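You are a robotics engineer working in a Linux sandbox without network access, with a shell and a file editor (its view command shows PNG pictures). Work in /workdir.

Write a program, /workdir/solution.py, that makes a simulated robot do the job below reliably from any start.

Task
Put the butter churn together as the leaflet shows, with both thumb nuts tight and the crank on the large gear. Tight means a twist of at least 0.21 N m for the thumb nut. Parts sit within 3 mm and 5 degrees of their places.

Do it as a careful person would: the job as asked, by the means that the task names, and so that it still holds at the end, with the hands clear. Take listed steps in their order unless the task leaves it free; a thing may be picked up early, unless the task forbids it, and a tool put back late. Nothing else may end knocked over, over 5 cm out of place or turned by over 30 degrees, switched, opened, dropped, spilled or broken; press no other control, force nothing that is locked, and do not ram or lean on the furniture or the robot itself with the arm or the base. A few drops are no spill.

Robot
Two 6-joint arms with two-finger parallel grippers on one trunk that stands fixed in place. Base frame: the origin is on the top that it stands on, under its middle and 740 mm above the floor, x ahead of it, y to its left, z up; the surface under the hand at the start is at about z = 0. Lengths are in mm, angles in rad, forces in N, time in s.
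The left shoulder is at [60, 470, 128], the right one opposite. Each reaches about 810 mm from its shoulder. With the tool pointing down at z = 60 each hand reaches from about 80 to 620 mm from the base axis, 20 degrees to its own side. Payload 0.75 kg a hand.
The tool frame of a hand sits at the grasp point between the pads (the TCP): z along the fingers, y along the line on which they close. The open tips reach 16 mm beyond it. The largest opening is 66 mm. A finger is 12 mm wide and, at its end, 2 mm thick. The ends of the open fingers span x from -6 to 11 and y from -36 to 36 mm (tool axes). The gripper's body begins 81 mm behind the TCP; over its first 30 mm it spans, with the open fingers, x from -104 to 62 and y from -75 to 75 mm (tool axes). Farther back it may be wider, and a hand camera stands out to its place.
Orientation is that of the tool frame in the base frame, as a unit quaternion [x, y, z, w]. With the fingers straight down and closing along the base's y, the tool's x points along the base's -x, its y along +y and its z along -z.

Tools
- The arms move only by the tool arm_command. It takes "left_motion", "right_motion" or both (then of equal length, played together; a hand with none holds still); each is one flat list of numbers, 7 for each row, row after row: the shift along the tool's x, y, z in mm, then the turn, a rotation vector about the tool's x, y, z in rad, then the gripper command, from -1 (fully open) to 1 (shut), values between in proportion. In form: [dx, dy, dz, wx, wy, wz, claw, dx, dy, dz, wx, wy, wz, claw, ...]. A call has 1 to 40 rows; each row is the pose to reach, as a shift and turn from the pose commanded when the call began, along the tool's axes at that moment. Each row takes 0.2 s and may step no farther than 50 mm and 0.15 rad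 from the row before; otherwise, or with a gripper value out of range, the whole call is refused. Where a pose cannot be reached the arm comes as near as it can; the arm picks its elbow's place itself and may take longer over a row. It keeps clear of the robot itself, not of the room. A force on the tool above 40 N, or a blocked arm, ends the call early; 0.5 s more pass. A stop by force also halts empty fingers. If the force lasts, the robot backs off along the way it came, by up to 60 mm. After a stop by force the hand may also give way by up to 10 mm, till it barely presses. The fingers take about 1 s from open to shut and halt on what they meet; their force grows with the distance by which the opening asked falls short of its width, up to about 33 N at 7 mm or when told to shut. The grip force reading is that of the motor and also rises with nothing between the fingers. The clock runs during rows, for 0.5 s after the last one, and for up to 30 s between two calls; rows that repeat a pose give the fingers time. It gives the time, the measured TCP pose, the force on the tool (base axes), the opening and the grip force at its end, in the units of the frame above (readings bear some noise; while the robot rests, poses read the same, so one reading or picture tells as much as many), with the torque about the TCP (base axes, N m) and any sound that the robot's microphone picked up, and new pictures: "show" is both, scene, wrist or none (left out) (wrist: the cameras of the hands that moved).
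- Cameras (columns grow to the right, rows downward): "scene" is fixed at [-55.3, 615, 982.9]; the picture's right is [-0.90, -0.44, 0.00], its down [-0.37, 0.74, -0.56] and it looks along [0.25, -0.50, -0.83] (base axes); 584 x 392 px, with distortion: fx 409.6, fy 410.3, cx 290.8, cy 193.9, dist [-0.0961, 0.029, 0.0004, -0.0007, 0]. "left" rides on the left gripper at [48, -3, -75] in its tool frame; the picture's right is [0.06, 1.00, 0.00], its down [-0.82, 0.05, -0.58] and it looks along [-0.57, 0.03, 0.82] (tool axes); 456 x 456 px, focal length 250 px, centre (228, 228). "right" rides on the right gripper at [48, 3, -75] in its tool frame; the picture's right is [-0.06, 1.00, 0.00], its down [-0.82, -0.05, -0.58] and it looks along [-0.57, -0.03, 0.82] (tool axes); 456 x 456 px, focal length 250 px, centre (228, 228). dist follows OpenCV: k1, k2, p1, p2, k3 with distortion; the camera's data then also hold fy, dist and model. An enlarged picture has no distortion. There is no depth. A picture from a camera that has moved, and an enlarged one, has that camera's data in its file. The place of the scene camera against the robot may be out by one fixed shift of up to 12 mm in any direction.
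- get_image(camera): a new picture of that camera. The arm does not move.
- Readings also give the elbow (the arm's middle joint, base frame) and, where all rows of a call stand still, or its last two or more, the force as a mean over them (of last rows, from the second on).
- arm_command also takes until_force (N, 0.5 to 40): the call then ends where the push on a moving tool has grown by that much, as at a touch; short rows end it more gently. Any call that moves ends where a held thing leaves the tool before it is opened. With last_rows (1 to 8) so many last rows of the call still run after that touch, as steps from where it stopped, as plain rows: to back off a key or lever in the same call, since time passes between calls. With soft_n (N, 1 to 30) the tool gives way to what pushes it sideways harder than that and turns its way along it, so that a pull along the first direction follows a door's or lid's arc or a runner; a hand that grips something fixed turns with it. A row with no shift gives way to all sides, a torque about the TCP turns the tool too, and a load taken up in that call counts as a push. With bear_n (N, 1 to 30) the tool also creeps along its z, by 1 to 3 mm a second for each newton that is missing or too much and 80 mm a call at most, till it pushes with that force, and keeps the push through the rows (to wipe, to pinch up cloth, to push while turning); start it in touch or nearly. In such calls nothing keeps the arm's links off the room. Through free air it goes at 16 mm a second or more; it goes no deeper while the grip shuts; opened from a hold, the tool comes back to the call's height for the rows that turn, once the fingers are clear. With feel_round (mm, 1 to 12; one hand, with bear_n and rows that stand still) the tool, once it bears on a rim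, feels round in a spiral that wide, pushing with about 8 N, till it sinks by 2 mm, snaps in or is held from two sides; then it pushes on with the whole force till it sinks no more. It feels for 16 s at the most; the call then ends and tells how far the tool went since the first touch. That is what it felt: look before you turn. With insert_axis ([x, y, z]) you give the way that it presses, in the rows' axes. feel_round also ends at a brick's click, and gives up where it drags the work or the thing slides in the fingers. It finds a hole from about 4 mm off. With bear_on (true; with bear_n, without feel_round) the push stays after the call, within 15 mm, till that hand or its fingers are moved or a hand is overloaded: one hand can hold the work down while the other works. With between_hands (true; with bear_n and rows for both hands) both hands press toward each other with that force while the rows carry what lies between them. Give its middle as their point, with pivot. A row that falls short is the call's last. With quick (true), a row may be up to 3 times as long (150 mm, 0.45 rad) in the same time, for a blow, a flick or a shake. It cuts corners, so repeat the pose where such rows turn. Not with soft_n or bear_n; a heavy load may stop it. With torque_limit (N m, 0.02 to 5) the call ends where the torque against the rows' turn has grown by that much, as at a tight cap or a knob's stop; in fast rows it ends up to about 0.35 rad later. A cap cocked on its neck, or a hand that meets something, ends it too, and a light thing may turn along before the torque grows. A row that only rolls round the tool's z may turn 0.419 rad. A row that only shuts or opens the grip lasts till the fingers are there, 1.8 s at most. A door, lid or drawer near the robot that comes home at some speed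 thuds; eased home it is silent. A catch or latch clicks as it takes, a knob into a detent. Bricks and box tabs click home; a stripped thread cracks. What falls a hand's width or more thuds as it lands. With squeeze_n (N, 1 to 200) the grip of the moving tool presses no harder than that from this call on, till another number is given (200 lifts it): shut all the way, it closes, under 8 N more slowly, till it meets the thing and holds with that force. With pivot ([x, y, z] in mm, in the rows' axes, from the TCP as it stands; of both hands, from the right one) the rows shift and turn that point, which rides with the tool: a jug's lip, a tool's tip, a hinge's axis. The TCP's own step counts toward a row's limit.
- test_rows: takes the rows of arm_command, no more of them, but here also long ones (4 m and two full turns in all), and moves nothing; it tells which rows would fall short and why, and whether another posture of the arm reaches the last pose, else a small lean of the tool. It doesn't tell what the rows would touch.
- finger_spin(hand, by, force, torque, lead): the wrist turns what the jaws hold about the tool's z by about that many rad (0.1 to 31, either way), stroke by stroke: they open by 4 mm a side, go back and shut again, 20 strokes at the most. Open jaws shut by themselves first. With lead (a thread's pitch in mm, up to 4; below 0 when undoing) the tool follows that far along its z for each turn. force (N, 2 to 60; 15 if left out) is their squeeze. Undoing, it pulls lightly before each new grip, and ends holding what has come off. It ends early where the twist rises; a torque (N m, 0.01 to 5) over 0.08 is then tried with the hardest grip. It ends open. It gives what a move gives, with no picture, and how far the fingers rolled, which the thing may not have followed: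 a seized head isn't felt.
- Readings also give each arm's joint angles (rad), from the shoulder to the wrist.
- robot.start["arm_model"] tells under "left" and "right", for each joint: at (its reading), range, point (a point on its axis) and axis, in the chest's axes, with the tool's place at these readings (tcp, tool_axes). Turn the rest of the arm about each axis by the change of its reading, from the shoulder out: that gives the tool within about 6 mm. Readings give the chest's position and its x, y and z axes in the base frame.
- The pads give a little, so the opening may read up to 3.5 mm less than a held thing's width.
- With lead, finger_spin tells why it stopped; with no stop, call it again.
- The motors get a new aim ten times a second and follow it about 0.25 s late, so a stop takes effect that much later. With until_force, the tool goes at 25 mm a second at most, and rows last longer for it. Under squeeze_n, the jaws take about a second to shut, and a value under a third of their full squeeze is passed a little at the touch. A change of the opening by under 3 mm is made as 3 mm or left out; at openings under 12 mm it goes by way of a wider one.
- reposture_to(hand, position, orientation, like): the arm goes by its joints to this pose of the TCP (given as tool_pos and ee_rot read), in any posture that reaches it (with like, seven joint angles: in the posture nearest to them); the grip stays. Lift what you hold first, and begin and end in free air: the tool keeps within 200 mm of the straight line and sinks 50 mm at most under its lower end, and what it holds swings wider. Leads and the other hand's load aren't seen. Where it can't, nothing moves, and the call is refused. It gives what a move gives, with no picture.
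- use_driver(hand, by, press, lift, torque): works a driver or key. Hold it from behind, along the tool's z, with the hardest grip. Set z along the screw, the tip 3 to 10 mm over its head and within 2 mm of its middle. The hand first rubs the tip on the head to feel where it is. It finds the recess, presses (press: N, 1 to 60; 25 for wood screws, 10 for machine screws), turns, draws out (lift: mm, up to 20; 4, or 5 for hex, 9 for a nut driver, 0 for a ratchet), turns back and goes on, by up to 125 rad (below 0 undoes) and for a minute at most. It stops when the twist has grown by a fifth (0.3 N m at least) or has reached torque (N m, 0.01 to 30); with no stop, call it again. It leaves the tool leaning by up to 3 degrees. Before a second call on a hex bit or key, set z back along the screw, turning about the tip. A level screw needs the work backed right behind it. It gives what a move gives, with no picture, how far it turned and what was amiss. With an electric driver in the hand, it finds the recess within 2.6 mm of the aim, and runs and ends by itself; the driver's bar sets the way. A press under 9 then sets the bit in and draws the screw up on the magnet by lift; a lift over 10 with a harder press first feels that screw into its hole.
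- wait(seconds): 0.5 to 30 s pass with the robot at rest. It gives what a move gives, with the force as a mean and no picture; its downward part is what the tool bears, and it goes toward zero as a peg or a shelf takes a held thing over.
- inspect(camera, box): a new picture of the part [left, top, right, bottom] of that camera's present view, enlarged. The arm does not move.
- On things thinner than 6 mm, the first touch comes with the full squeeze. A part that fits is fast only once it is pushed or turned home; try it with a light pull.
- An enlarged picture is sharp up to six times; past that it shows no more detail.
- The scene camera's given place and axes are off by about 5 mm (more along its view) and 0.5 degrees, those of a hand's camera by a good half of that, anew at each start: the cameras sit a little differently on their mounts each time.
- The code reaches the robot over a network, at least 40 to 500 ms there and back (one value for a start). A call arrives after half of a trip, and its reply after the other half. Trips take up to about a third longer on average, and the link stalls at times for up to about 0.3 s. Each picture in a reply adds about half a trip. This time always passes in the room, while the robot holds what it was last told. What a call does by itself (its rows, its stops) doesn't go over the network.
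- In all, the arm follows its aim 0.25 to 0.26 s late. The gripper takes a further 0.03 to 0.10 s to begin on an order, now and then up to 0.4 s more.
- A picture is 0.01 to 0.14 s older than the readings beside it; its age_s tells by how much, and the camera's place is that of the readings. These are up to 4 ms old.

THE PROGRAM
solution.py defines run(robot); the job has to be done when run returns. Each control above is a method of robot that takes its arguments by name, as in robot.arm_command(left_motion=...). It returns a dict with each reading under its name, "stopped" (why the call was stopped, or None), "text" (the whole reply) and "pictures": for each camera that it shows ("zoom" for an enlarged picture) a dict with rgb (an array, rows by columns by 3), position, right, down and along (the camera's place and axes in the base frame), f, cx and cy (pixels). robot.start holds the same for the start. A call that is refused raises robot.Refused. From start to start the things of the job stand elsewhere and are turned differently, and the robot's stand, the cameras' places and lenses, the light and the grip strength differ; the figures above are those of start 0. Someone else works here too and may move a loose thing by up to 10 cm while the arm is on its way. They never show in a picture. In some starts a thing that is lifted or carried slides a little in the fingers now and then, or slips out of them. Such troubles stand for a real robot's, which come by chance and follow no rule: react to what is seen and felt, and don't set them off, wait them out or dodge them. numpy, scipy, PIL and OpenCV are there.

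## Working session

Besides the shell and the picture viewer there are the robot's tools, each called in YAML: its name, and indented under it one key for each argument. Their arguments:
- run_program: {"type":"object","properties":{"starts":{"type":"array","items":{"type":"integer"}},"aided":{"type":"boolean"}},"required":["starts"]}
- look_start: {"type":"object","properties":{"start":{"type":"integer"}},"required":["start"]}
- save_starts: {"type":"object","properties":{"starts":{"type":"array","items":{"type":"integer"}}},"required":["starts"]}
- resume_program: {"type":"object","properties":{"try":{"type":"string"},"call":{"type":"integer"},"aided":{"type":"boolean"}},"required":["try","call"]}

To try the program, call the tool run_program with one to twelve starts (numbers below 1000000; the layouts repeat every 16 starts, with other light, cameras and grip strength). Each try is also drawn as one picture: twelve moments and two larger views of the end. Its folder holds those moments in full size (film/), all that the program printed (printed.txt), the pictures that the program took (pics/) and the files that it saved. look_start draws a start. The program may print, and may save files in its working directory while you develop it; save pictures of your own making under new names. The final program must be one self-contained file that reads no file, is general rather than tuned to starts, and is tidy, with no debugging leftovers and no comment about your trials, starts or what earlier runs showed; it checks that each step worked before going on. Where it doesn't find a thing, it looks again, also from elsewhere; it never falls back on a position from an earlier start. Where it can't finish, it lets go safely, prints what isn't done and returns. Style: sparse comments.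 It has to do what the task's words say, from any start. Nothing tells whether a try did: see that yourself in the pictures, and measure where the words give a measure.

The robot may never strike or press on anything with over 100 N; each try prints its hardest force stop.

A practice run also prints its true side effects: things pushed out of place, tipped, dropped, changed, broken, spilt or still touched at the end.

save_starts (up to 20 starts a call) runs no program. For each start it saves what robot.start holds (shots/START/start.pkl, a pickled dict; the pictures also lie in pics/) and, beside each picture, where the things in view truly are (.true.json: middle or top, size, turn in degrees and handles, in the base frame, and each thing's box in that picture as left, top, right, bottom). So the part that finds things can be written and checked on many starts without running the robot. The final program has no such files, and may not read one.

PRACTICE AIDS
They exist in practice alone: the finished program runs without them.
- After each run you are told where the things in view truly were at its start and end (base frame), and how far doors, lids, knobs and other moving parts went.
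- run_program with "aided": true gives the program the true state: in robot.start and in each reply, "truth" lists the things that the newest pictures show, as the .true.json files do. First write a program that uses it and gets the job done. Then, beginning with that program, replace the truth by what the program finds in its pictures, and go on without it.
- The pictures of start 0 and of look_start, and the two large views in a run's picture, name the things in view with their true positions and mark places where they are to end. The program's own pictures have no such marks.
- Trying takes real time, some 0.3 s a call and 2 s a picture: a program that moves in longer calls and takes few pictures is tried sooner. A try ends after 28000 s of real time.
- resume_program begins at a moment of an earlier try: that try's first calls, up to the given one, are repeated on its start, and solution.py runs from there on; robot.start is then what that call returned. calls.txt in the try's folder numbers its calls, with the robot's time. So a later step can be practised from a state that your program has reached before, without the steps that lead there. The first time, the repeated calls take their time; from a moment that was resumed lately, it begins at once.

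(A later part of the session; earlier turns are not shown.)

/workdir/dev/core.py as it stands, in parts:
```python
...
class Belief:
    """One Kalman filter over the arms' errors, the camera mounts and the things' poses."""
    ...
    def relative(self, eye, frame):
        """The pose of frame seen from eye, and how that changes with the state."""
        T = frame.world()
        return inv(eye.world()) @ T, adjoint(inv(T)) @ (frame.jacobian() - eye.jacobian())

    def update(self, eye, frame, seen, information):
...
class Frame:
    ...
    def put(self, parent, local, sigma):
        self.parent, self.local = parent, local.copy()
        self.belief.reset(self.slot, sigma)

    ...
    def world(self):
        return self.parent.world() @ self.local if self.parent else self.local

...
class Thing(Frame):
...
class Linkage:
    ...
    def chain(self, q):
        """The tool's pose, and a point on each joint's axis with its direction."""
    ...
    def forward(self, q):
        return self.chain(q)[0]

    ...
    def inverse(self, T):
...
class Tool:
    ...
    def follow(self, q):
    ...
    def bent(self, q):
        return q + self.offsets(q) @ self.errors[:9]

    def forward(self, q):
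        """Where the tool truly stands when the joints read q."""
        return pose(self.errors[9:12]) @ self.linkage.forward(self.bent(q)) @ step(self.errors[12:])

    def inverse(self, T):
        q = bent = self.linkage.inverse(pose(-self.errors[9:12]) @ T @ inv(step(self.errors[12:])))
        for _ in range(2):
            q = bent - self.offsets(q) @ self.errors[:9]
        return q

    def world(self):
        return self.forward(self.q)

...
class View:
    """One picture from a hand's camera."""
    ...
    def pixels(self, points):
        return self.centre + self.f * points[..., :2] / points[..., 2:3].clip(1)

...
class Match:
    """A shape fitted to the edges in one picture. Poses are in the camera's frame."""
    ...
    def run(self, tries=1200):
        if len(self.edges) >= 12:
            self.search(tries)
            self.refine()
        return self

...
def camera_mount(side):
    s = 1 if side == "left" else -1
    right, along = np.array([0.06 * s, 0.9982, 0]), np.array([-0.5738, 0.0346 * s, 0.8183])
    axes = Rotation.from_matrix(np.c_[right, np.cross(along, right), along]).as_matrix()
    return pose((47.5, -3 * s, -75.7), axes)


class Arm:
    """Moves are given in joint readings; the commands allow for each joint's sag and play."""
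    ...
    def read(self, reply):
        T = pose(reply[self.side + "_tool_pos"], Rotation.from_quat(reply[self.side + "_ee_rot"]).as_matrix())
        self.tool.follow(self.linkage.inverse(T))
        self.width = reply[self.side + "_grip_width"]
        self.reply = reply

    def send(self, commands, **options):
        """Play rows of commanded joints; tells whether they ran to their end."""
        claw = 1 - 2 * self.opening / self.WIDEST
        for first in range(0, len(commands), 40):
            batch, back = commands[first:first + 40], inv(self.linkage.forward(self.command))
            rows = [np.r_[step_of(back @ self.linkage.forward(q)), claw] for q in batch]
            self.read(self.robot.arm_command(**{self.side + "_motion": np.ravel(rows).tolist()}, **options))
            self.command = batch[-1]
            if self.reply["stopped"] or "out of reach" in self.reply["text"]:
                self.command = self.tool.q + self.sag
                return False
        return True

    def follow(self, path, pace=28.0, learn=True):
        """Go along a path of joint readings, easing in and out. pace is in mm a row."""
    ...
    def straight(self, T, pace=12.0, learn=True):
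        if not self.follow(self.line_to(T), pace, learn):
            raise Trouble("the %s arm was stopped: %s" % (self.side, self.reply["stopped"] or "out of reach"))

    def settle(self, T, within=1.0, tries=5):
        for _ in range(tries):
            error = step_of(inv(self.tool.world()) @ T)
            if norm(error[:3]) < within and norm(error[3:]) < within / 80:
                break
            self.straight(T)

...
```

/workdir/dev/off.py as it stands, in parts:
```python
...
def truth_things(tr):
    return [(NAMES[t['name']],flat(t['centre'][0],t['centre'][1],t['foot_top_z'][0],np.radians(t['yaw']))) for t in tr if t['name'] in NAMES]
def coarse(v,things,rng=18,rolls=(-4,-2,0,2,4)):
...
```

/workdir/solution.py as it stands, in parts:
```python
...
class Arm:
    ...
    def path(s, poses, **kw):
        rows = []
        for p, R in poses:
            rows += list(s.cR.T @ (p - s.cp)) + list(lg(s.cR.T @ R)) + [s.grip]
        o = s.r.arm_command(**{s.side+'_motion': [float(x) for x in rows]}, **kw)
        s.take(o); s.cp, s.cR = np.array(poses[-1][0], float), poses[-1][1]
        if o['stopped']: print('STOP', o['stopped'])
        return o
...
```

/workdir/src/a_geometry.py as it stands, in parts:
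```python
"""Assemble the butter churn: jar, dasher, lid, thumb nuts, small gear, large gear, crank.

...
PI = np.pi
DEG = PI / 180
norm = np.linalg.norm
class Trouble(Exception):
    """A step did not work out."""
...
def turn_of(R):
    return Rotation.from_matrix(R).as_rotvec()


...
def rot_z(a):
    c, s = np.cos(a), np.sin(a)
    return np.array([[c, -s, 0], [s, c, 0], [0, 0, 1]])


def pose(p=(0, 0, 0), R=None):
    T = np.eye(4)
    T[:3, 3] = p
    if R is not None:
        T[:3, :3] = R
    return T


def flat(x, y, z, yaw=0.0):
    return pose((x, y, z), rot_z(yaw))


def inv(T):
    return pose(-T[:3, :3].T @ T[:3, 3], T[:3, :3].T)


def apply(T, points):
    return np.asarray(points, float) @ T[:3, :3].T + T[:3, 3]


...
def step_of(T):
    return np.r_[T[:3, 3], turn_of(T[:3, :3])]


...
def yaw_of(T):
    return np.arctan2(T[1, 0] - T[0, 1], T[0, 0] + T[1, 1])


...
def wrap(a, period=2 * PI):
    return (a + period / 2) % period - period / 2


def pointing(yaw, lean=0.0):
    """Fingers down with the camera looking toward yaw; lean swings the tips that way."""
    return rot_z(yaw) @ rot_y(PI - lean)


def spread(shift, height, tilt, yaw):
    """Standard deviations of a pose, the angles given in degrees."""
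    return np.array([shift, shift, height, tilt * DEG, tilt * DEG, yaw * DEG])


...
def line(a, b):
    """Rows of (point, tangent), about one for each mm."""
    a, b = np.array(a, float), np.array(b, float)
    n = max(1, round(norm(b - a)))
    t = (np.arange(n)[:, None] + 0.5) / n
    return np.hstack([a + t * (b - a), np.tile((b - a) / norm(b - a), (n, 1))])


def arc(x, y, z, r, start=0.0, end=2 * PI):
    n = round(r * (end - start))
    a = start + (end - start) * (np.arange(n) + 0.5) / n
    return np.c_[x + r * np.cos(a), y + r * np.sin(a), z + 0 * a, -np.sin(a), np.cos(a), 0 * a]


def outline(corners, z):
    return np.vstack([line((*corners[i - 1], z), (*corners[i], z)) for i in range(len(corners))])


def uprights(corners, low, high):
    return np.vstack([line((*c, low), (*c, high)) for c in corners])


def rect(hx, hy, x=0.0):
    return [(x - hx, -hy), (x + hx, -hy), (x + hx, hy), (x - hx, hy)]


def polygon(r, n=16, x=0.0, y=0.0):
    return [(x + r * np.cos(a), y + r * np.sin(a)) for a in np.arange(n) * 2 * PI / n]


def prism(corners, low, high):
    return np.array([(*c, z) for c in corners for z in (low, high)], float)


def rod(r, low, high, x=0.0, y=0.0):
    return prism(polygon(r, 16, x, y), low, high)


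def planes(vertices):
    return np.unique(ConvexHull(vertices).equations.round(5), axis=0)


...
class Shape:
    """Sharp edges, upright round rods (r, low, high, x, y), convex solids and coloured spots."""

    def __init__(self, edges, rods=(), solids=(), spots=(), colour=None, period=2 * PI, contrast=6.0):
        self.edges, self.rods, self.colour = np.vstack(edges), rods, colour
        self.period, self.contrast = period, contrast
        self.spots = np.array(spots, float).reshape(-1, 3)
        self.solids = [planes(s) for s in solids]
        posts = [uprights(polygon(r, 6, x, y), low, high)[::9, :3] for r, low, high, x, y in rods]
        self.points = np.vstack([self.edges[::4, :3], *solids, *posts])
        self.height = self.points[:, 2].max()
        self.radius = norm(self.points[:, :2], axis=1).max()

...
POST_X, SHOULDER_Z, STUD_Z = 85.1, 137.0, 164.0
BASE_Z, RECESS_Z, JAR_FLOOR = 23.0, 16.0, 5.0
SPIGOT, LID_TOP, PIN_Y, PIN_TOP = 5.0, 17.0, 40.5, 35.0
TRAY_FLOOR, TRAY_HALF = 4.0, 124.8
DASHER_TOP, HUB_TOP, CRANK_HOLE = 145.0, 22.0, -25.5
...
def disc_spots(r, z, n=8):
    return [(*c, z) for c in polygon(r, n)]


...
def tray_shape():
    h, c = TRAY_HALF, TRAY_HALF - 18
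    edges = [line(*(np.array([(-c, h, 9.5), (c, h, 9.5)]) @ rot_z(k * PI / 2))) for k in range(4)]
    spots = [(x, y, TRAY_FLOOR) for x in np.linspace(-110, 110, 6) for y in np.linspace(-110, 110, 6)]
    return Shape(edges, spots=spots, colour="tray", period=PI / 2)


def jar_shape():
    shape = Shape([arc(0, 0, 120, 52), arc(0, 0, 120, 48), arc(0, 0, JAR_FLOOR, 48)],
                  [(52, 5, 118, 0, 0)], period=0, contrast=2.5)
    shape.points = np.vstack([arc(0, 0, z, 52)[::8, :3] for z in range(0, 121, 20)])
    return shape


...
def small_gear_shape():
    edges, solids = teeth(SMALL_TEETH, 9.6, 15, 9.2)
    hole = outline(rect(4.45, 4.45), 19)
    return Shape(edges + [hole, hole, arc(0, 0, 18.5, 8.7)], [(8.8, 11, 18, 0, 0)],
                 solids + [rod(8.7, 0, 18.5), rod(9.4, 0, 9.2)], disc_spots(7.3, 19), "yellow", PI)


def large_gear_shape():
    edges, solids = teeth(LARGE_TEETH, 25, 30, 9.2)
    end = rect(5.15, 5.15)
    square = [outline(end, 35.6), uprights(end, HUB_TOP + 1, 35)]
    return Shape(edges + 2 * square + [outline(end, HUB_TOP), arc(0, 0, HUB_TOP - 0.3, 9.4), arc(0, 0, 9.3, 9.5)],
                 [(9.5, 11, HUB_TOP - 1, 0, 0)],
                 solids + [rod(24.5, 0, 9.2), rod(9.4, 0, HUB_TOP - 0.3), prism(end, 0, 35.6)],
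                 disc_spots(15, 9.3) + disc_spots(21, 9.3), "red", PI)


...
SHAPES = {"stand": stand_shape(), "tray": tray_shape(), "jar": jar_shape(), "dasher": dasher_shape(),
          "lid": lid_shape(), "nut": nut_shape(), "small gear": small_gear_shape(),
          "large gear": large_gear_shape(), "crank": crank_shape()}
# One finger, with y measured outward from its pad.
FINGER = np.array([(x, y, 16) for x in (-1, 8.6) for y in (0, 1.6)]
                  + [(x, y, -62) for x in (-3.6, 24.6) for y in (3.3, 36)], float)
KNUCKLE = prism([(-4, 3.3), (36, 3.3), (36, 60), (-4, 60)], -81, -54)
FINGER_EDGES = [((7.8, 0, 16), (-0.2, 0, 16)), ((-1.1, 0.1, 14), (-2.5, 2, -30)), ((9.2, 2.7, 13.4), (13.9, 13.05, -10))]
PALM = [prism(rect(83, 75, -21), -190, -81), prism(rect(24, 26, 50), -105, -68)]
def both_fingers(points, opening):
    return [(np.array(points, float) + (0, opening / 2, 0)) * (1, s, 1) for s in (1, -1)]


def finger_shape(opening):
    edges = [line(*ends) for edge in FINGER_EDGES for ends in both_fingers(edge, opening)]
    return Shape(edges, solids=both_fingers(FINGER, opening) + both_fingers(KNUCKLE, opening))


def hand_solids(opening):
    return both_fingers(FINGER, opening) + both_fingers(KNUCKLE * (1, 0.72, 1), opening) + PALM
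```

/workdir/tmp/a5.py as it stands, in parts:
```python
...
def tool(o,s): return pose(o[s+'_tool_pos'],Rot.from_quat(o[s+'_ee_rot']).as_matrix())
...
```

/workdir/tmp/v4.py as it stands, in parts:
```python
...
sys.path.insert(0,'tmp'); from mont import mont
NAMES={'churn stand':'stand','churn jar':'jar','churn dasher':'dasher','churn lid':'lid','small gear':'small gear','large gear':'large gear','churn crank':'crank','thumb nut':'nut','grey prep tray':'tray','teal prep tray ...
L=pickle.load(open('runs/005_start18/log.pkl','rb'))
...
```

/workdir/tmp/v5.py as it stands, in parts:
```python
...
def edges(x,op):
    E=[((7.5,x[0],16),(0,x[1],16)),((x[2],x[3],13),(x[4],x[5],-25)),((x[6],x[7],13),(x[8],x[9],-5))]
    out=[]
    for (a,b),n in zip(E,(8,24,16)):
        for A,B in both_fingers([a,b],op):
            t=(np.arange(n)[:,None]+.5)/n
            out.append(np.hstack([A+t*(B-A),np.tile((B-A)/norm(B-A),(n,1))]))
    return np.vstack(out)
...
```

View /workdir/tmp/m.png

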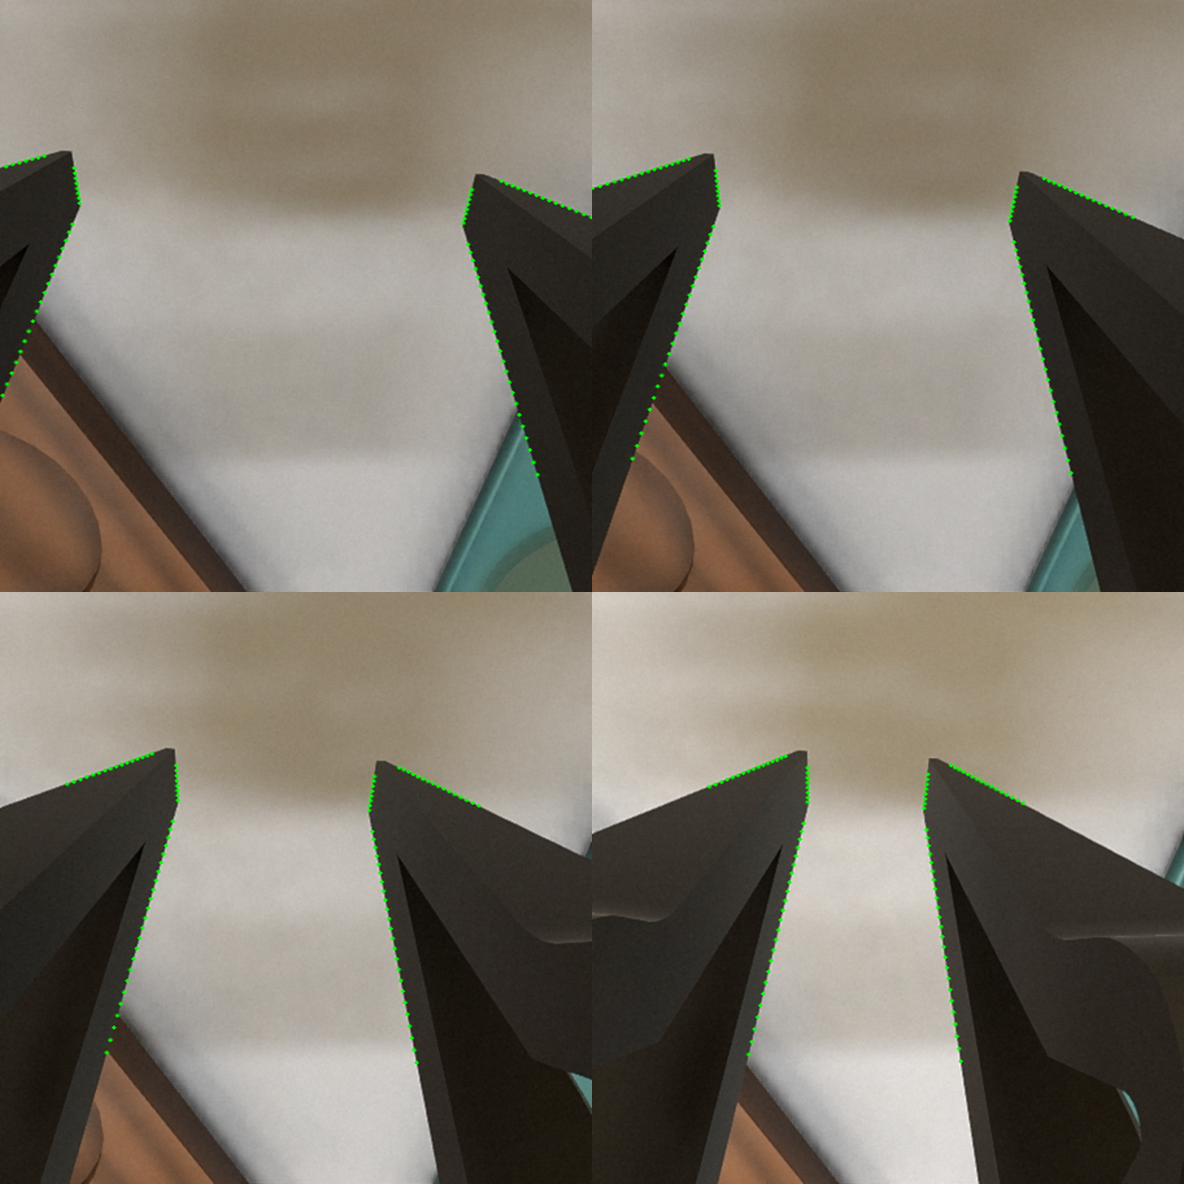

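```bash
cd /workdir; python3 - <<'E'
p='src/a_geometry.py'; s=open(p).read()
s=s.replace("for x in (-3.6, 24.6) for y in (3.3, 36)]","for x in (-28, 25) for y in (7, 36)]")
s=s.replace("KNUCKLE = prism([(-4, 3.3), (36, 3.3), (36, 60), (-4, 60)], -81, -54)","KNUCKLE = prism([(-30, 3.3), (36, 3.3), (36, 60), (-30, 60)], -81, -54)")
s=s.replace("FINGER_EDGES = [((7.8, 0, 16), (-0.2, 0, 16)), ((-1.1, 0.1, 14), (-2.5, 2, -30)), ((9.2, 2.7, 13.4), (13.9, 13.05, -10))]",
"FINGER_EDGES = [((7.5, -0.1, 16), (0, -0.1, 16)), ((-1.15, 0.2, 13), (-14.93, 4.05, -25)),\n                ((10.5, 2.7, 13), (14.03, 10.9, -5))]")
s=s.replace("return Shape(edges, solids=both_fingers(FINGER, opening) + both_fingers(KNUCKLE, opening))","return Shape(edges)")
open(p,'w').write(s)
E
cat src/[a-d]_*.py > dev/core.py; cat > tmp/v6.py <<'E'
import pickle,sys,time
exec(open('/workdir/dev/core.py').read())
np.set_printoptions(precision=2,suppress=True,linewidth=170)
out={'left':[],'right':[]}
for k in range(36):
    class R: start=pickle.load(open(f'shots/{k}/start.pkl','rb'))
    b=Belief()
    for s in out:
        a=Arm(R,b,s); v=View(R.start['pictures'][s]); T,J=b.relative(a.camera,a.tool)
        m=Match(v,finger_shape(a.width),T,J@b.cov@J.T,[]).run()
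        b.update(a.camera,a.tool,m.seen,m.information)
        out[s].append(np.r_[a.camera.local[:3,3]-camera_mount(s)[:3,3],np.degrees(turn_of(a.camera.local[:3,:3]@camera_mount(s)[:3,:3].T)),m.quality])
for s in out:
    A=np.array(out[s]); print(s,np.median(A,0),A.std(0),np.sort(A[:,6])[:8])
print(np.sqrt(np.diag(b.cov))[a.camera.slot])
E
python3 tmp/v6.py
```

```text
left [ 1.45  0.08 -0.23 -0.12  0.02 -0.14  0.99] [2.35 1.68 3.48 0.12 0.11 0.14 0.01] [0.95 0.96 0.98 0.98 0.98 0.98 0.98 0.98]
right [ 1.28  0.37  0.38  0.08 -0.02  0.11  1.  ] [2.22 1.63 3.23 0.15 0.1  0.13 0.01] [0.94 0.95 0.96 0.97 0.98 0.98 0.98 0.98]
[0.44 0.44 0.18 0.   0.   0.  ]
```

```bash
cd /workdir; python3 - <<'E'
p='src/a_geometry.py'; s=open(p).read()
s=s.replace("for x in (-1, 8.6) for y in (0, 1.6)]","for x in (-2.4, 7.4) for y in (0, 1.6)]")
s=s.replace("for x in (-28, 25) for y in (7, 36)]","for x in (-29, 24) for y in (7, 36)]")
s=s.replace("""FINGER_EDGES = [((7.5, -0.1, 16), (0, -0.1, 16)), ((-1.15, 0.2, 13), (-14.93, 4.05, -25)),
                ((10.5, 2.7, 13), (14.03, 10.9, -5))]""","""FINGER_EDGES = [((6.2, -0.1, 16), (-1.3, -0.1, 16)), ((-2.45, 0.2, 13), (-16.23, 4.05, -25)),
                ((9.2, 2.7, 13), (12.73, 10.9, -5))]""")
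s=s.replace("""    def __init__(self, edges, rods=(), solids=(), spots=(), colour=None, period=2 * PI, contrast=6.0):
""","""    def __init__(self, edges, rods=(), solids=(), spots=(), colour=None, period=2 * PI, contrast=6.0, bulk=None):
""")
s=s.replace("""        posts = [uprights(polygon(r, 6, x, y), low, high)[::9, :3] for r, low, high, x, y in rods]
        self.points = np.vstack([self.edges[::4, :3], *solids, *posts])
""","""        self.bulk = bulk or list(solids)
        walls = [uprights(polygon(r, max(6, int(r / 2)), x, y), low, high)[::11, :3] for r, low, high, x, y in rods]
        self.points = np.vstack([self.edges[::4, :3], *self.bulk, *walls])
""")
s=s.replace("""    shape = Shape([arc(0, 0, 120, 52), arc(0, 0, 120, 48), arc(0, 0, JAR_FLOOR, 48)],
                  [(52, 5, 118, 0, 0)], period=0, contrast=2.5)
    shape.points = np.vstack([arc(0, 0, z, 52)[::8, :3] for z in range(0, 121, 20)])
    return shape
""","""    return Shape([arc(0, 0, JAR_TOP, 52), arc(0, 0, JAR_TOP, 48), arc(0, 0, JAR_FLOOR, 48)],
                 [(52, 5, JAR_TOP - 2, 0, 0)], period=0, contrast=2.5, bulk=[rod(52.5, 0, JAR_TOP)])
""")
s=s.replace("BASE_Z, RECESS_Z, JAR_FLOOR = 23.0, 16.0, 5.0","BASE_Z, RECESS_Z, JAR_FLOOR, JAR_TOP = 23.0, 16.0, 5.0, 120.0")
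s=s.replace("""disc_spots(7.3, 19), "yellow", PI)""","""disc_spots(7.3, 19), "yellow", PI,
                 bulk=[rod(15, 0, 9.2), rod(8.8, 0, 19)])""")
s=s.replace("""disc_spots(21, 9.3), "red", PI)""","""disc_spots(21, 9.3), "red", PI,
                 bulk=[rod(30, 0, 9.2), rod(9.5, 0, HUB_TOP), prism(end, 0, 36)])""")
s=s.replace("""    edges = [line(*(np.array([(-c, h, 9.5), (c, h, 9.5)]) @ rot_z(k * PI / 2))) for k in range(4)]
    spots = [(x, y, TRAY_FLOOR) for x in np.linspace(-110, 110, 6) for y in np.linspace(-110, 110, 6)]
    return Shape(edges, spots=spots, colour="tray", period=PI / 2)
""","""    edges = [line(*(np.array([(-c, h, 9.5), (c, h, 9.5)]) @ rot_z(k * PI / 2))) for k in range(4)]
    spots = [(x, y, TRAY_FLOOR) for x in np.linspace(-110, 110, 6) for y in np.linspace(-110, 110, 6)]
    rim = [outline(rect(r, r), 11)[::3, :3] for r in (h - 1, h - 4)]
    return Shape(edges, spots=spots, colour="tray", period=PI / 2, bulk=rim)
""")
open(p,'w').write(s)
E
cat > src/e_room.py <<'E'


# ---------------------------------------------------------------- keeping clear

def padded(solids):
    """The planes of convex solids as one array."""
    faces = [planes(s) for s in solids]
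    return np.array([np.resize(f, (max(map(len, faces)), 4)) for f in faces])


class Room:
    """The gap between one arm, with what it carries, and everything else."""

    LINK_RADIUS, BODY_MARGIN, FAR = 48.0, 7.0, 40.0

    def __init__(self, arm, things, opening, load=None, grasp=None):
        self.arm = arm
        others = [t.points() for t in things if t.known and t is not load]
        self.points = np.vstack(others + [np.zeros((0, 3))])
        x, y, _ = arm.linkage.shoulder
        columns = [(x, side * y, z, r) for side in (1, -1) for z, r in ((25, 105), (70, 70), (120, 70), (170, 70))]
        columns += [(0, 0, z, 60) for z in range(20, 500, 40)]
        self.fixed = np.vstack([arc(*c)[::12, :3] for c in columns])
        # The leaflet leans back just beyond the work.
        self.back = max(self.points[:, 0].max(initial=0), 450)
        solids = hand_solids(opening) + ([apply(grasp, s) for s in load.shape.bulk] if load else [])
        self.corners, self.faces = np.vstack(solids), padded(solids)
        self.faces[2:6, :, 3] -= self.BODY_MARGIN

    def gap(self, q):
        T = self.arm.tool.forward(q)
        corners = apply(T, self.corners)
        gaps = [self.FAR, corners[:, 2].min(), (self.back + 0.45 * corners[:, 2] - corners[:, 0]).min()]
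        points = np.vstack([self.points, self.fixed])
        points = points[((points > corners.min(0) - self.FAR) & (points < corners.max(0) + self.FAR)).all(1)]
        if len(points):
            gaps.append((self.faces[..., :3] @ apply(inv(T), points).T + self.faces[..., 3:]).max(1).min())
        joints = self.arm.linkage.chain(self.arm.tool.bent(q))[1]
        tall = self.points[self.points[:, 2] > 60]
        for a, b in ((joints[1], joints[2]), (joints[2], joints[3])):
            if len(tall):
                share = ((tall - a) @ (b - a) / norm(b - a) ** 2).clip(0, 1)
                gaps.append(norm(tall - a - share[:, None] * (b - a), axis=1).min() - self.LINK_RADIUS)
        return min(gaps)

    def cost(self, T, least=1.0):
        """How awkward a pose is; infinite where it cannot be had."""
        q = self.arm.tool.inverse(T)
        strain = self.arm.strain(q)
        if strain == np.inf:
            return strain
        gap = self.gap(q)
        return np.inf if gap < least else strain + 3 / (gap - least + 1)

    def clear(self, stops, margin):
        """Whether the way through stops keeps the margin, which tapers off toward both ends."""
        ends = [(self.arm.tool.forward(q), min(0.8 * gap, gap) - 0.5)
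                for q, gap in ((q, self.gap(q)) for q in (stops[0], stops[-1]))]
        for a, b in zip(stops, stops[1:]):
            for q in np.linspace(a, b, 2 + int(norm((b - a) * (500, 500, 350, 200, 200, 130)) / 10))[1:]:
                T = self.arm.tool.forward(q)
                room = [gap + 0.3 * np.hypot(*(T - end)[:2, 3]) + 4 * norm(T[:3, :3] - end[:3, :3]) for end, gap in ends]
                if self.gap(q) < min(margin, *room):
                    return False
        return True

    def lifted(self, q, height):
        """The posture above q, drawn in toward the shoulder as far as that height asks."""
        T = self.arm.tool.forward(q)
        T[2, 3] = max(T[2, 3], height)
        inward = np.r_[(self.arm.linkage.shoulder - T[:3, 3])[:2], 0]
        for share in np.arange(0, 0.6, 0.02):
            above = self.arm.tool.inverse(pose(share * inward) @ T)
            if self.arm.strain(above) < np.inf:
                return above
        return q

    def detours(self, start, goal):
        low = min(self.arm.tool.forward(q)[2, 3] for q in (start, goal))
        for rise in (0, 25, 50, 80, 110, 150, 190, 230, 280, 340):
            yield [self.lifted(start, low + rise), self.lifted(goal, low + rise)]
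        rng = np.random.default_rng(0)
        for _ in range(250):
            height, near = low + rng.uniform(20, 300), (start, goal)[rng.integers(2)]
            T = pose(np.r_[rng.uniform(-220, 220, 2), 0]) @ self.arm.tool.forward(near)
            middle = self.lifted(self.arm.tool.inverse(T), height)
            if self.arm.strain(middle) < np.inf:
                yield [self.lifted(start, height), middle, self.lifted(goal, rng.uniform(low, height))]

    def route(self, goal):
        start = self.arm.tool.q
        for margin in (22, 12):
            for stops in self.detours(start, goal):
                if self.clear([start, *stops, goal], margin):
                    return [*stops, goal]
        raise Trouble("the %s arm has no clear way" % self.arm.side)
E
python3 - <<'E'
p='/workdir/src/d_arm.py'; s=open(p).read()
s=s.replace('''    def send(self, commands, **options):''','''    def strain(self, q):
        """Small in an easy posture, infinite near a joint's end or a singular posture."""
        bend = q[2] - self.linkage.crook
        spare = min((q - self.linkage.limits[:, 0]).min(), (self.linkage.limits[:, 1] - q).min(),
                    bend - 0.15, q[4] - 0.3, 1.6 - abs(q[3]), 1.9 - abs(q[0]))
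        return np.inf if spare < 0.07 else 0.25 / spare + 0.1 * q[5] ** 2

    def send(self, commands, **options):''')
s=s.replace('''    def settle(self, T''','''    def travel(self, stops, pace):
        for q in stops:
            count = int(abs(q - self.tool.q).max() / 0.05)
            if (count or q is stops[-1]) and not self.follow(np.linspace(self.tool.q, q, count + 2)[1:], pace):
                raise Trouble("the %s arm was stopped: %s" % (self.side, self.reply["stopped"] or "out of reach"))

    def settle(self, T''')
open(p,'w').write(s)
E
cat > src/f_bench.py <<'E'


# ---------------------------------------------------------------- looking

class Bench:
    """The robot, the things on the table and what the hand cameras tell of them."""

    KINDS = ["stand", "tray", "tray", "jar", "dasher", "lid", "nut", "nut", "small gear", "large gear", "crank"]

    def __init__(self, robot):
        self.robot, self.belief = robot, Belief()
        self.arms = [Arm(robot, self.belief, side) for side in ("left", "right")]
        self.things = [Thing(self.belief, kind) for kind in self.KINDS]
        self.active = None

    def thing(self, kind):
        return next(t for t in self.things if t.kind == kind)

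    def room(self, arm):
        return Room(arm, self.things, arm.width, arm.held, arm.held and arm.held.local)

    def park(self, arm):
        x, y, _ = arm.linkage.shoulder
        rest = arm.tool.inverse(pose((x + 200, y, 330), pointing(0)))
        if abs(rest - arm.tool.q).max() > 0.1:
            arm.travel(self.room(arm).route(rest), 28)

    def travel(self, arm, T):
        for other in self.arms:
            if other is not arm:
                self.park(other)
        arm.travel(self.room(arm).route(arm.tool.inverse(T)), 18 if arm.held else 28)

    def picture(self, arm):
        return View(self.robot.get_image(camera=arm.side)["pictures"][arm.side])

    def close_up(self, arm, points):
        """An enlarged picture round some points of the base frame, or None if they are out of view."""
        seen = apply(inv(arm.camera.world()), points)
        uv = 228 + 250 * seen[:, :2] / seen[:, 2:].clip(1)
        uv = uv[(abs(uv - 228) < 228).all(1)]
        if not len(uv):
            return None
        half = np.clip(np.ptp(uv, axis=0).max() * 0.6 + 8, 38, 227)
        middle = np.clip((uv.min(0) + uv.max(0)) / 2, half, 456 - half)
        box = [int(v) for v in (*(middle - half), *(middle + half))]
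        return View(self.robot.inspect(camera=arm.side, box=box)["pictures"]["zoom"])

    def screens(self, arm, thing):
        """What may hide a thing from the arm's camera."""
        eye = inv(arm.camera.world())
        screens = [(inv(arm.camera.local), [planes(s) for s in hand_solids(arm.width)[:4]], 1.0)]
        for other in self.things:
            if other.known and other is not thing and other.shape.solids:
                touching = other.fitted and thing is not None and thing.fitted
                screens.append((eye @ other.world(), other.shape.solids, 0.2 if touching else 1.0))
        return screens

    def match(self, arm, view, thing):
        T, J = self.belief.relative(arm.camera, thing)
        return Match(view, thing.shape, T, J @ self.belief.cov @ J.T, self.screens(arm, thing)).run()

    def observe(self, arm, view, thing):
        """Refine a thing's pose. True if it is seen, False if it is missed, None if it is not in view."""
        if view is None:
            return None
        match = self.match(arm, view, thing)
        if len(match.edges) < 30:
            return None
        if match.quality < 0.55:
            return False
        self.belief.update(arm.camera, thing, match.seen, match.information)
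        return True

    def look(self, arm):
        view = self.picture(arm)
        return {t: self.observe(arm, view, t) for t in self.things if t.known}

    def study(self, arm, thing, points=None):
        return self.observe(arm, self.close_up(arm, thing.points() if points is None else points), thing)

    def sight_fingers(self, arm, view):
        T, J = self.belief.relative(arm.camera, arm.tool)
        match = Match(view, finger_shape(arm.width), T, J @ self.belief.cov @ J.T, []).run()
        if match.quality > 0.75:
            self.belief.update(arm.camera, arm.tool, match.seen, match.information)

    def vantage(self, arm, point, distance, slant=None, bearing=None):
        """A tool pose that shows point in the clear upper part of the picture, or None."""
        ray = apply(arm.camera.local, np.array([0, -0.4, 0.92]) * distance)
        room, options = self.room(arm), []
        for lean in np.arange(-30, 51, 10) * DEG:
            for yaw in np.arange(24) * PI / 12:
                R = pointing(yaw, lean)
                T = pose(point - R @ ray, R)
                q = arm.tool.inverse(T)
                cost = arm.strain(q) + 0.3 * norm(q - arm.tool.q) + 4 * (lean - (slant or 0)) ** 2
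                options.append((cost + (0 if bearing is None else 2 * wrap(yaw - bearing) ** 2), T))
        for cost, T in sorted(options, key=lambda o: o[0]):
            if cost < np.inf and room.cost(T, 15) < np.inf:
                return T
        return None
E
cat > dev/hooks.py <<'E'


# ================= dev hooks
import pickle as _pk, time as _tm, os as _os
np.set_printoptions(precision=2, suppress=True, linewidth=170)
NAMES={'churn stand':'stand','churn jar':'jar','churn dasher':'dasher','churn lid':'lid','small gear':'small gear','large gear':'large gear','churn crank':'crank','thumb nut':'nut','grey prep tray':'tray','teal prep tray':'tray'}
class Logged:
    def __init__(s, robot, n=0):
        s.r = robot; s.start = robot.start; s.Refused = robot.Refused; s.n = n; s.truth = {}; s.note(robot.start); s.last = robot.start
    def note(s, o):
        for t in o.get('truth') or []:
            if t['name'] in NAMES:
                key = t['name'] + (str(t['centre'][1] > 100) if t['name'] == 'thumb nut' else '')
                s.truth[key] = t
    def __getattr__(s, name):
        f = getattr(s.r, name)
        def g(**kw):
            s.n += 1
            out = f(**kw); s.note(out); s.last = out
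            if out.get('stopped'): print('  !! STOP', s.n, out['stopped'])
            extra = [l for l in out['text'].split('\n') if not l.startswith(('clock', 'left_', 'right_', 'chest', 'left joints', 'right joints', 'truth')) and 'times; it has' not in l]
            if extra and name not in ('get_image', 'inspect'): print('  >>', s.n, name, ' | '.join(extra)[:500])
            return out
        return g
    def __getstate__(s): return {}
    def __setstate__(s, d): pass
def P6(T):
    return '(%.1f %.1f %.1f | %.1f %.1f yaw %.1f)' % (*T[:3, 3], *np.degrees(T[:2, 2]), np.degrees(yaw_of(T)))
DRAW = True
_cnt = [0]
_match0 = Bench.match
def _match(self, arm, view, thing):
    m = _match0(self, arm, view, thing)
    if len(m.edges) >= 30:
        d = step_of(inv(m.guess) @ m.T)
        print('    %d see %s %s f%d n%d q%.2f m%.2f' % (self.robot.n, arm.side[0], thing.kind, view.f, len(m.edges), m.quality, m.merit), d[:3], np.degrees(d[3:]))
        if DRAW:
            if not hasattr(view, 'ov'): view.ov = cv2.resize(view.rgb, None, fx=2, fy=2, interpolation=cv2.INTER_CUBIC)
            for u in view.pixels(apply(m.T, m.edges[:, :3])):
                cv2.circle(view.ov, (int(u[0] * 32 + 8), int(u[1] * 32 + 8)), 14, (0, 255, 0) if m.quality > .55 else (255, 0, 255), -1, cv2.LINE_AA, 4)
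            cv2.imwrite('ov%04d.jpg' % self.robot.n, view.ov[..., ::-1], [1, 88])
    return m
Bench.match = _match
def checkpoint(obj, name):
    _pk.dump((obj, obj.robot.n), open('ck_%s.pkl' % name, 'wb')); print('== CHECKPOINT', name, 'call', obj.robot.n)
def restore(robot, path):
    obj, n = _pk.load(open(path, 'rb')); r = Logged(robot, n); obj.robot = r
    for a in obj.arms: a.robot = r
    for t in obj.things: t.shape = SHAPES[t.kind]
    return obj
def seed_truth(B):
    for key, t in B.robot.truth.items():
        if key in B.seeded: continue
        th = next(x for x in B.things if x.kind == NAMES[t['name']] and not x.known); B.seeded[key] = th
        z = 4 if th.kind not in ('stand', 'tray') and t['foot_top_z'][0] > 2 else 0
        big = th.kind in ('stand', 'tray')
        th.put(None, flat(*t['centre'][:2], z, t['yaw'] * DEG), spread(1, .1 if big else .5, .03 if big else .5, 1)); th.known = True
E
cat > dev/e5.py <<'E'
def run(robot):
    print(__name__, _os.getcwd(), _os.path.exists('/workdir/runs'))
    B = Bench(Logged(robot)); B.seeded = {}
    seed_truth(B)
    for arm in B.arms: B.sight_fingers(arm, View(robot.start['pictures'][arm.side]))
    for arm in B.arms:
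        arm.straight(pose((0, 0, 330 - arm.tool.world()[2, 3])) @ arm.tool.world(), 28)
    for arm in B.arms: B.park(arm)
    for arm, pts in zip(B.arms, ([(340, 100), (350, 430)], [(340, 0), (340, -260), (200, -260)])):
        for p in pts:
            t0 = _tm.process_time()
            T = B.vantage(arm, np.array([*p, 0.]), 430)
            B.travel(arm, T); print('at', P6(arm.tool.world()), 'want', P6(T), 'sag', arm.sag * 1000)
            v = B.picture(arm); seed_truth(B)
            for t in B.things:
                if t.known: B.observe(arm, v, t)
            print(np.degrees(arm.tool.errors[:9]), arm.tool.errors[9:12], _tm.process_time() - t0)
    for t in B.things: print(t.kind, t.known, P6(t.world()))
    checkpoint(B, 'survey')
E
cat > mk.sh <<'E'
#!/bin/bash
cd /workdir; cat src/[a-y]_*.py > dev/core.py; cat dev/core.py dev/hooks.py "$@" > solution.py; python3 -c "import ast;ast.parse(open('solution.py').read())"
E
chmod +x mk.sh; ./mk.sh dev/e5.py
```

```text
(no output)
```

run_program:
  starts: [0]
  aided: true

```text
start 0: the program crashed; ended at 2 s after 1 calls; force stops 0; side effects: none; picture: runs/009_start0/film.png
truly, at the start (base frame, mm): churn stand middle [304.0, 27.0, 82.0], turned 6.0 degrees; churn jar middle [444.0, 378.0, 64.0], turned -89.0 degrees; churn dasher middle [311.0, 461.0, 77.0], turned 52.0 degrees; churn lid middle [441.0, -282.0, 22.0], turned 81.0 degrees; small gear middle [338.0, -225.0, 14.0], turned -90.0 degrees; large gear middle [298.0, -165.0, 22.0], turned -90.0 degrees; churn crank middle [153.0, -281.0, 22.0], turned -26.0 degrees; thumb nut middle [475.0, 462.0, 12.0], turned -84.0 degrees; thumb nut middle [279.0, -348.0, 12.0], turned -24.0 degrees; churn leaflet middle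 [613.0, 80.0, 133.0], turned -90.0 degrees; grey prep tray middle [368.0, -240.0, 6.0], turned -90.0 degrees; teal prep tray middle [389.0, 432.0, 6.0], turned -89.0 degrees
truly, at the end (base frame, mm): churn stand middle [304.0, 27.0, 82.0], turned 6.0 degrees; churn jar middle [444.0, 378.0, 64.0], turned -89.0 degrees; churn dasher middle [311.0, 461.0, 77.0], turned 52.0 degrees; churn lid middle [441.0, -282.0, 22.0], turned 81.0 degrees; small gear middle [338.0, -225.0, 14.0], turned -90.0 degrees; large gear middle [298.0, -165.0, 22.0], turned -90.0 degrees; churn crank middle [153.0, -281.0, 22.0], turned -26.0 degrees; thumb nut middle [475.0, 462.0, 12.0], turned -84.0 degrees; thumb nut middle [279.0, -348.0, 12.0], turned -24.0 degrees; grey prep tray middle [368.0, -240.0, 6.0], turned -90.0 degrees; churn leaflet middle [613.0, 80.0, 133.0], turned -90.0 degrees
<run_path> /workdir/runs/009_start0 True
  >> 1 arm_command left hand out of reach, approached as far as the arm can: row 6 (row 6: joint 5 at its end (1 is at the shoulder); short by 10.0 mm and 0.0 rad)
Traceback (most recent call last):
  File "solution.py", line 1032, in run
    arm.straight(pose((0, 0, 330 - arm.tool.world()[2, 3])) @ arm.tool.world(), 28)
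    ~~~~~~~~~~~~^^^^^^^^^^^^^^^^^^^^^^^^^^^^^^^^^^^^^^^^^^^^^^^^^^^^^^^^^^^^^^^^^^^
  File "solution.py", line 749, in straight
    raise Trouble("the %s arm was stopped: %s" % (self.side, self.reply["stopped"] or "out of reach"))
<run_path>.Trouble: the left arm was stopped: out of reach
```

```bash
cd /workdir; python3 - <<'E'
p='src/e_room.py'; s=open(p).read()
s=s.replace("""        # The leaflet leans""","""        self.floor = max([t.shape.height + 15 for t in things if not t.known], default=0)
        # The leaflet leans""")
s=s.replace("corners[:, 2].min(), (self.back","corners[:, 2].min() - self.floor, (self.back")
open(p,'w').write(s)
p='dev/e5.py'; s=open(p).read()
s=s.replace("""    for arm in B.arms:
        arm.straight(pose((0, 0, 330 - arm.tool.world()[2, 3])) @ arm.tool.world(), 28)
""","")
open(p,'w').write(s)
E
./mk.sh dev/e5.py
```

```text
(no output)
```

run_program:
  starts: [0]
  aided: true

```text
start 0: the program crashed; ended at 39 s after 21 calls; force stops 0; side effects: none; picture: runs/010_start0/film.png
truly, at the start (base frame, mm): churn stand middle [304.0, 27.0, 82.0], turned 6.0 degrees; churn jar middle [444.0, 378.0, 64.0], turned -89.0 degrees; churn dasher middle [311.0, 461.0, 77.0], turned 52.0 degrees; churn lid middle [441.0, -282.0, 22.0], turned 81.0 degrees; small gear middle [338.0, -225.0, 14.0], turned -90.0 degrees; large gear middle [298.0, -165.0, 22.0], turned -90.0 degrees; churn crank middle [153.0, -281.0, 22.0], turned -26.0 degrees; thumb nut middle [475.0, 462.0, 12.0], turned -84.0 degrees; thumb nut middle [279.0, -348.0, 12.0], turned -24.0 degrees; churn leaflet middle [613.0, 80.0, 133.0], turned -90.0 degrees; grey prep tray middle [368.0, -240.0, 6.0], turned -90.0 degrees; teal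 prep tray middle [389.0, 432.0, 6.0], turned -89.0 degrees
truly, at the end (base frame, mm): churn stand middle [304.0, 27.0, 82.0], turned 6.0 degrees; churn jar middle [444.0, 378.0, 64.0], turned -89.0 degrees; churn dasher middle [311.0, 461.0, 77.0], turned 52.0 degrees; churn lid middle [441.0, -282.0, 22.0], turned 81.0 degrees; small gear middle [338.0, -225.0, 14.0], turned -90.0 degrees; large gear middle [298.0, -165.0, 22.0], turned -90.0 degrees; churn crank middle [153.0, -281.0, 22.0], turned -26.0 degrees; thumb nut middle [475.0, 462.0, 12.0], turned -84.0 degrees; thumb nut middle [279.0, -348.0, 12.0], turned -24.0 degrees; teal prep tray middle [389.0, 432.0, 6.0], turned -89.0 degrees; grey prep tray middle [368.0, -240.0, 6.0], turned -90.0 degrees; napkin middle [326.0, -534.0, 18.0], its own corners [[304.0, -535.0, 1.0], [259.0, -607.0, 1.0], [353.0, -536.0, 1.0], [361.0, -410.0, 3.0]], 23% lying open
250 n70 q0.90 m0.43 [-0.04  0.2   0.04] [-0.03 -0.02 -0.03]
    18 see r large gear f250 n140 q0.91 m0.29 [-0.12  0.33 -0.01] [ 0.06 -0.    0.12]
[ 0.68 -0.16 -0.33 -0.47 -2.68  1.31 -0.2  -0.13 -0.08] [-4.44 -0.4  -2.87] 0.4085209810000001
at (154.8 -338.3 330.1 | 4.4 7.6 yaw 60.6) want (151.0 -340.8 333.5 | 5.0 8.6 yaw 60.0) sag [-7.21 10.39 -7.39  1.52  0.31 -4.54]
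    21 see r stand f250 n274 q0.93 m0.66 [ 0.88 -1.18 -2.04] [-0.17  0.05 -0.04]
    21 see r tray f250 n135 q0.79 m0.66 [-0.24 -0.77  0.11] [ 0.01 -0.   -0.05]
    21 see r tray f250 n68 q0.81 m0.63 [-0.03 -0.79  0.23] [-0.    0.03  0.1 ]
    21 see r jar f250 n112 q0.79 m0.54 [-0.08 -0.23  0.16] [ 0.02 -0.01  0.02]
    21 see r dasher f250 n65 q0.63 m0.43 [-0.66  0.56  0.07] [-0.15 -0.09  0.07]
    21 see r lid f250 n122 q0.93 m0.68 [-0.05 -0.32  0.95] [-0.08  0.18  0.09]
    21 see r nut f250 n39 q0.97 m0.81 [ 0.27 -0.09  0.06] [ 0.02 -0.01  0.01]
    21 see r small gear f250 n62 q0.94 m0.30 [0.08 0.09 0.  ] [-0.01 -0.03  0.1 ]
    21 see r large gear f250 n116 q0.87 m0.24 [ 0.03  0.03 -0.09] [ 0.05  0.04 -0.02]
    21 see r crank f250 n88 q0.90 m0.65 [ 1.29  0.35 -0.05] [-0.06  0.04 -0.01]
[ 0.54 -0.14 -0.32 -0.33 -2.62  1.23 -0.11 -0.12 -0.08] [-4.8  -0.16 -2.07] 0.4183849049999999
stand True (303.2 27.3 0.0 | 0.0 0.0 yaw 6.1)
tray True (366.8 -241.2 -0.0 | -0.0 0.0 yaw -89.8)
tray True (388.0 432.6 -0.0 | -0.0 -0.0 yaw -89.4)
jar True (444.8 377.8 4.2 | 0.1 -0.3 yaw -89.0)
dasher True (311.6 460.9 4.1 | 0.1 -0.2 yaw 51.7)
lid True (441.3 -281.5 4.8 | -0.2 0.4 yaw 81.1)
nut True (475.0 462.0 4.0 | 0.0 0.0 yaw -84.0)
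nut True (279.3 -348.2 4.1 | 0.0 -0.0 yaw -24.0)
small gear True (338.1 -224.7 4.0 | 0.0 0.1 yaw -89.9)
large gear True (298.1 -164.8 4.0 | -0.1 -0.0 yaw -90.0)
crank True (154.0 -281.2 0.0 | 0.1 0.0 yaw -26.0)
Traceback (most recent call last):
  File "solution.py", line 1043, in run
    checkpoint(B, 'survey')
    ~~~~~~~~~~^^^^^^^^^^^^^
  File "solution.py", line 1014, in checkpoint
    _pk.dump((obj, obj.robot.n), open('ck_%s.pkl' % name, 'wb')); print('== CHECKPOINT', name, 'call', obj.robot.n)
    ~~~~~~~~^^^^^^^^^^^^^^^^^^^^^^^^^^^^^^^^^^^^^^^^^^^^^^^^^^^^
_pickle.PicklingError: Can't pickle <class '<run_path>.Bench'>: import of module '<run_path>' failed
```

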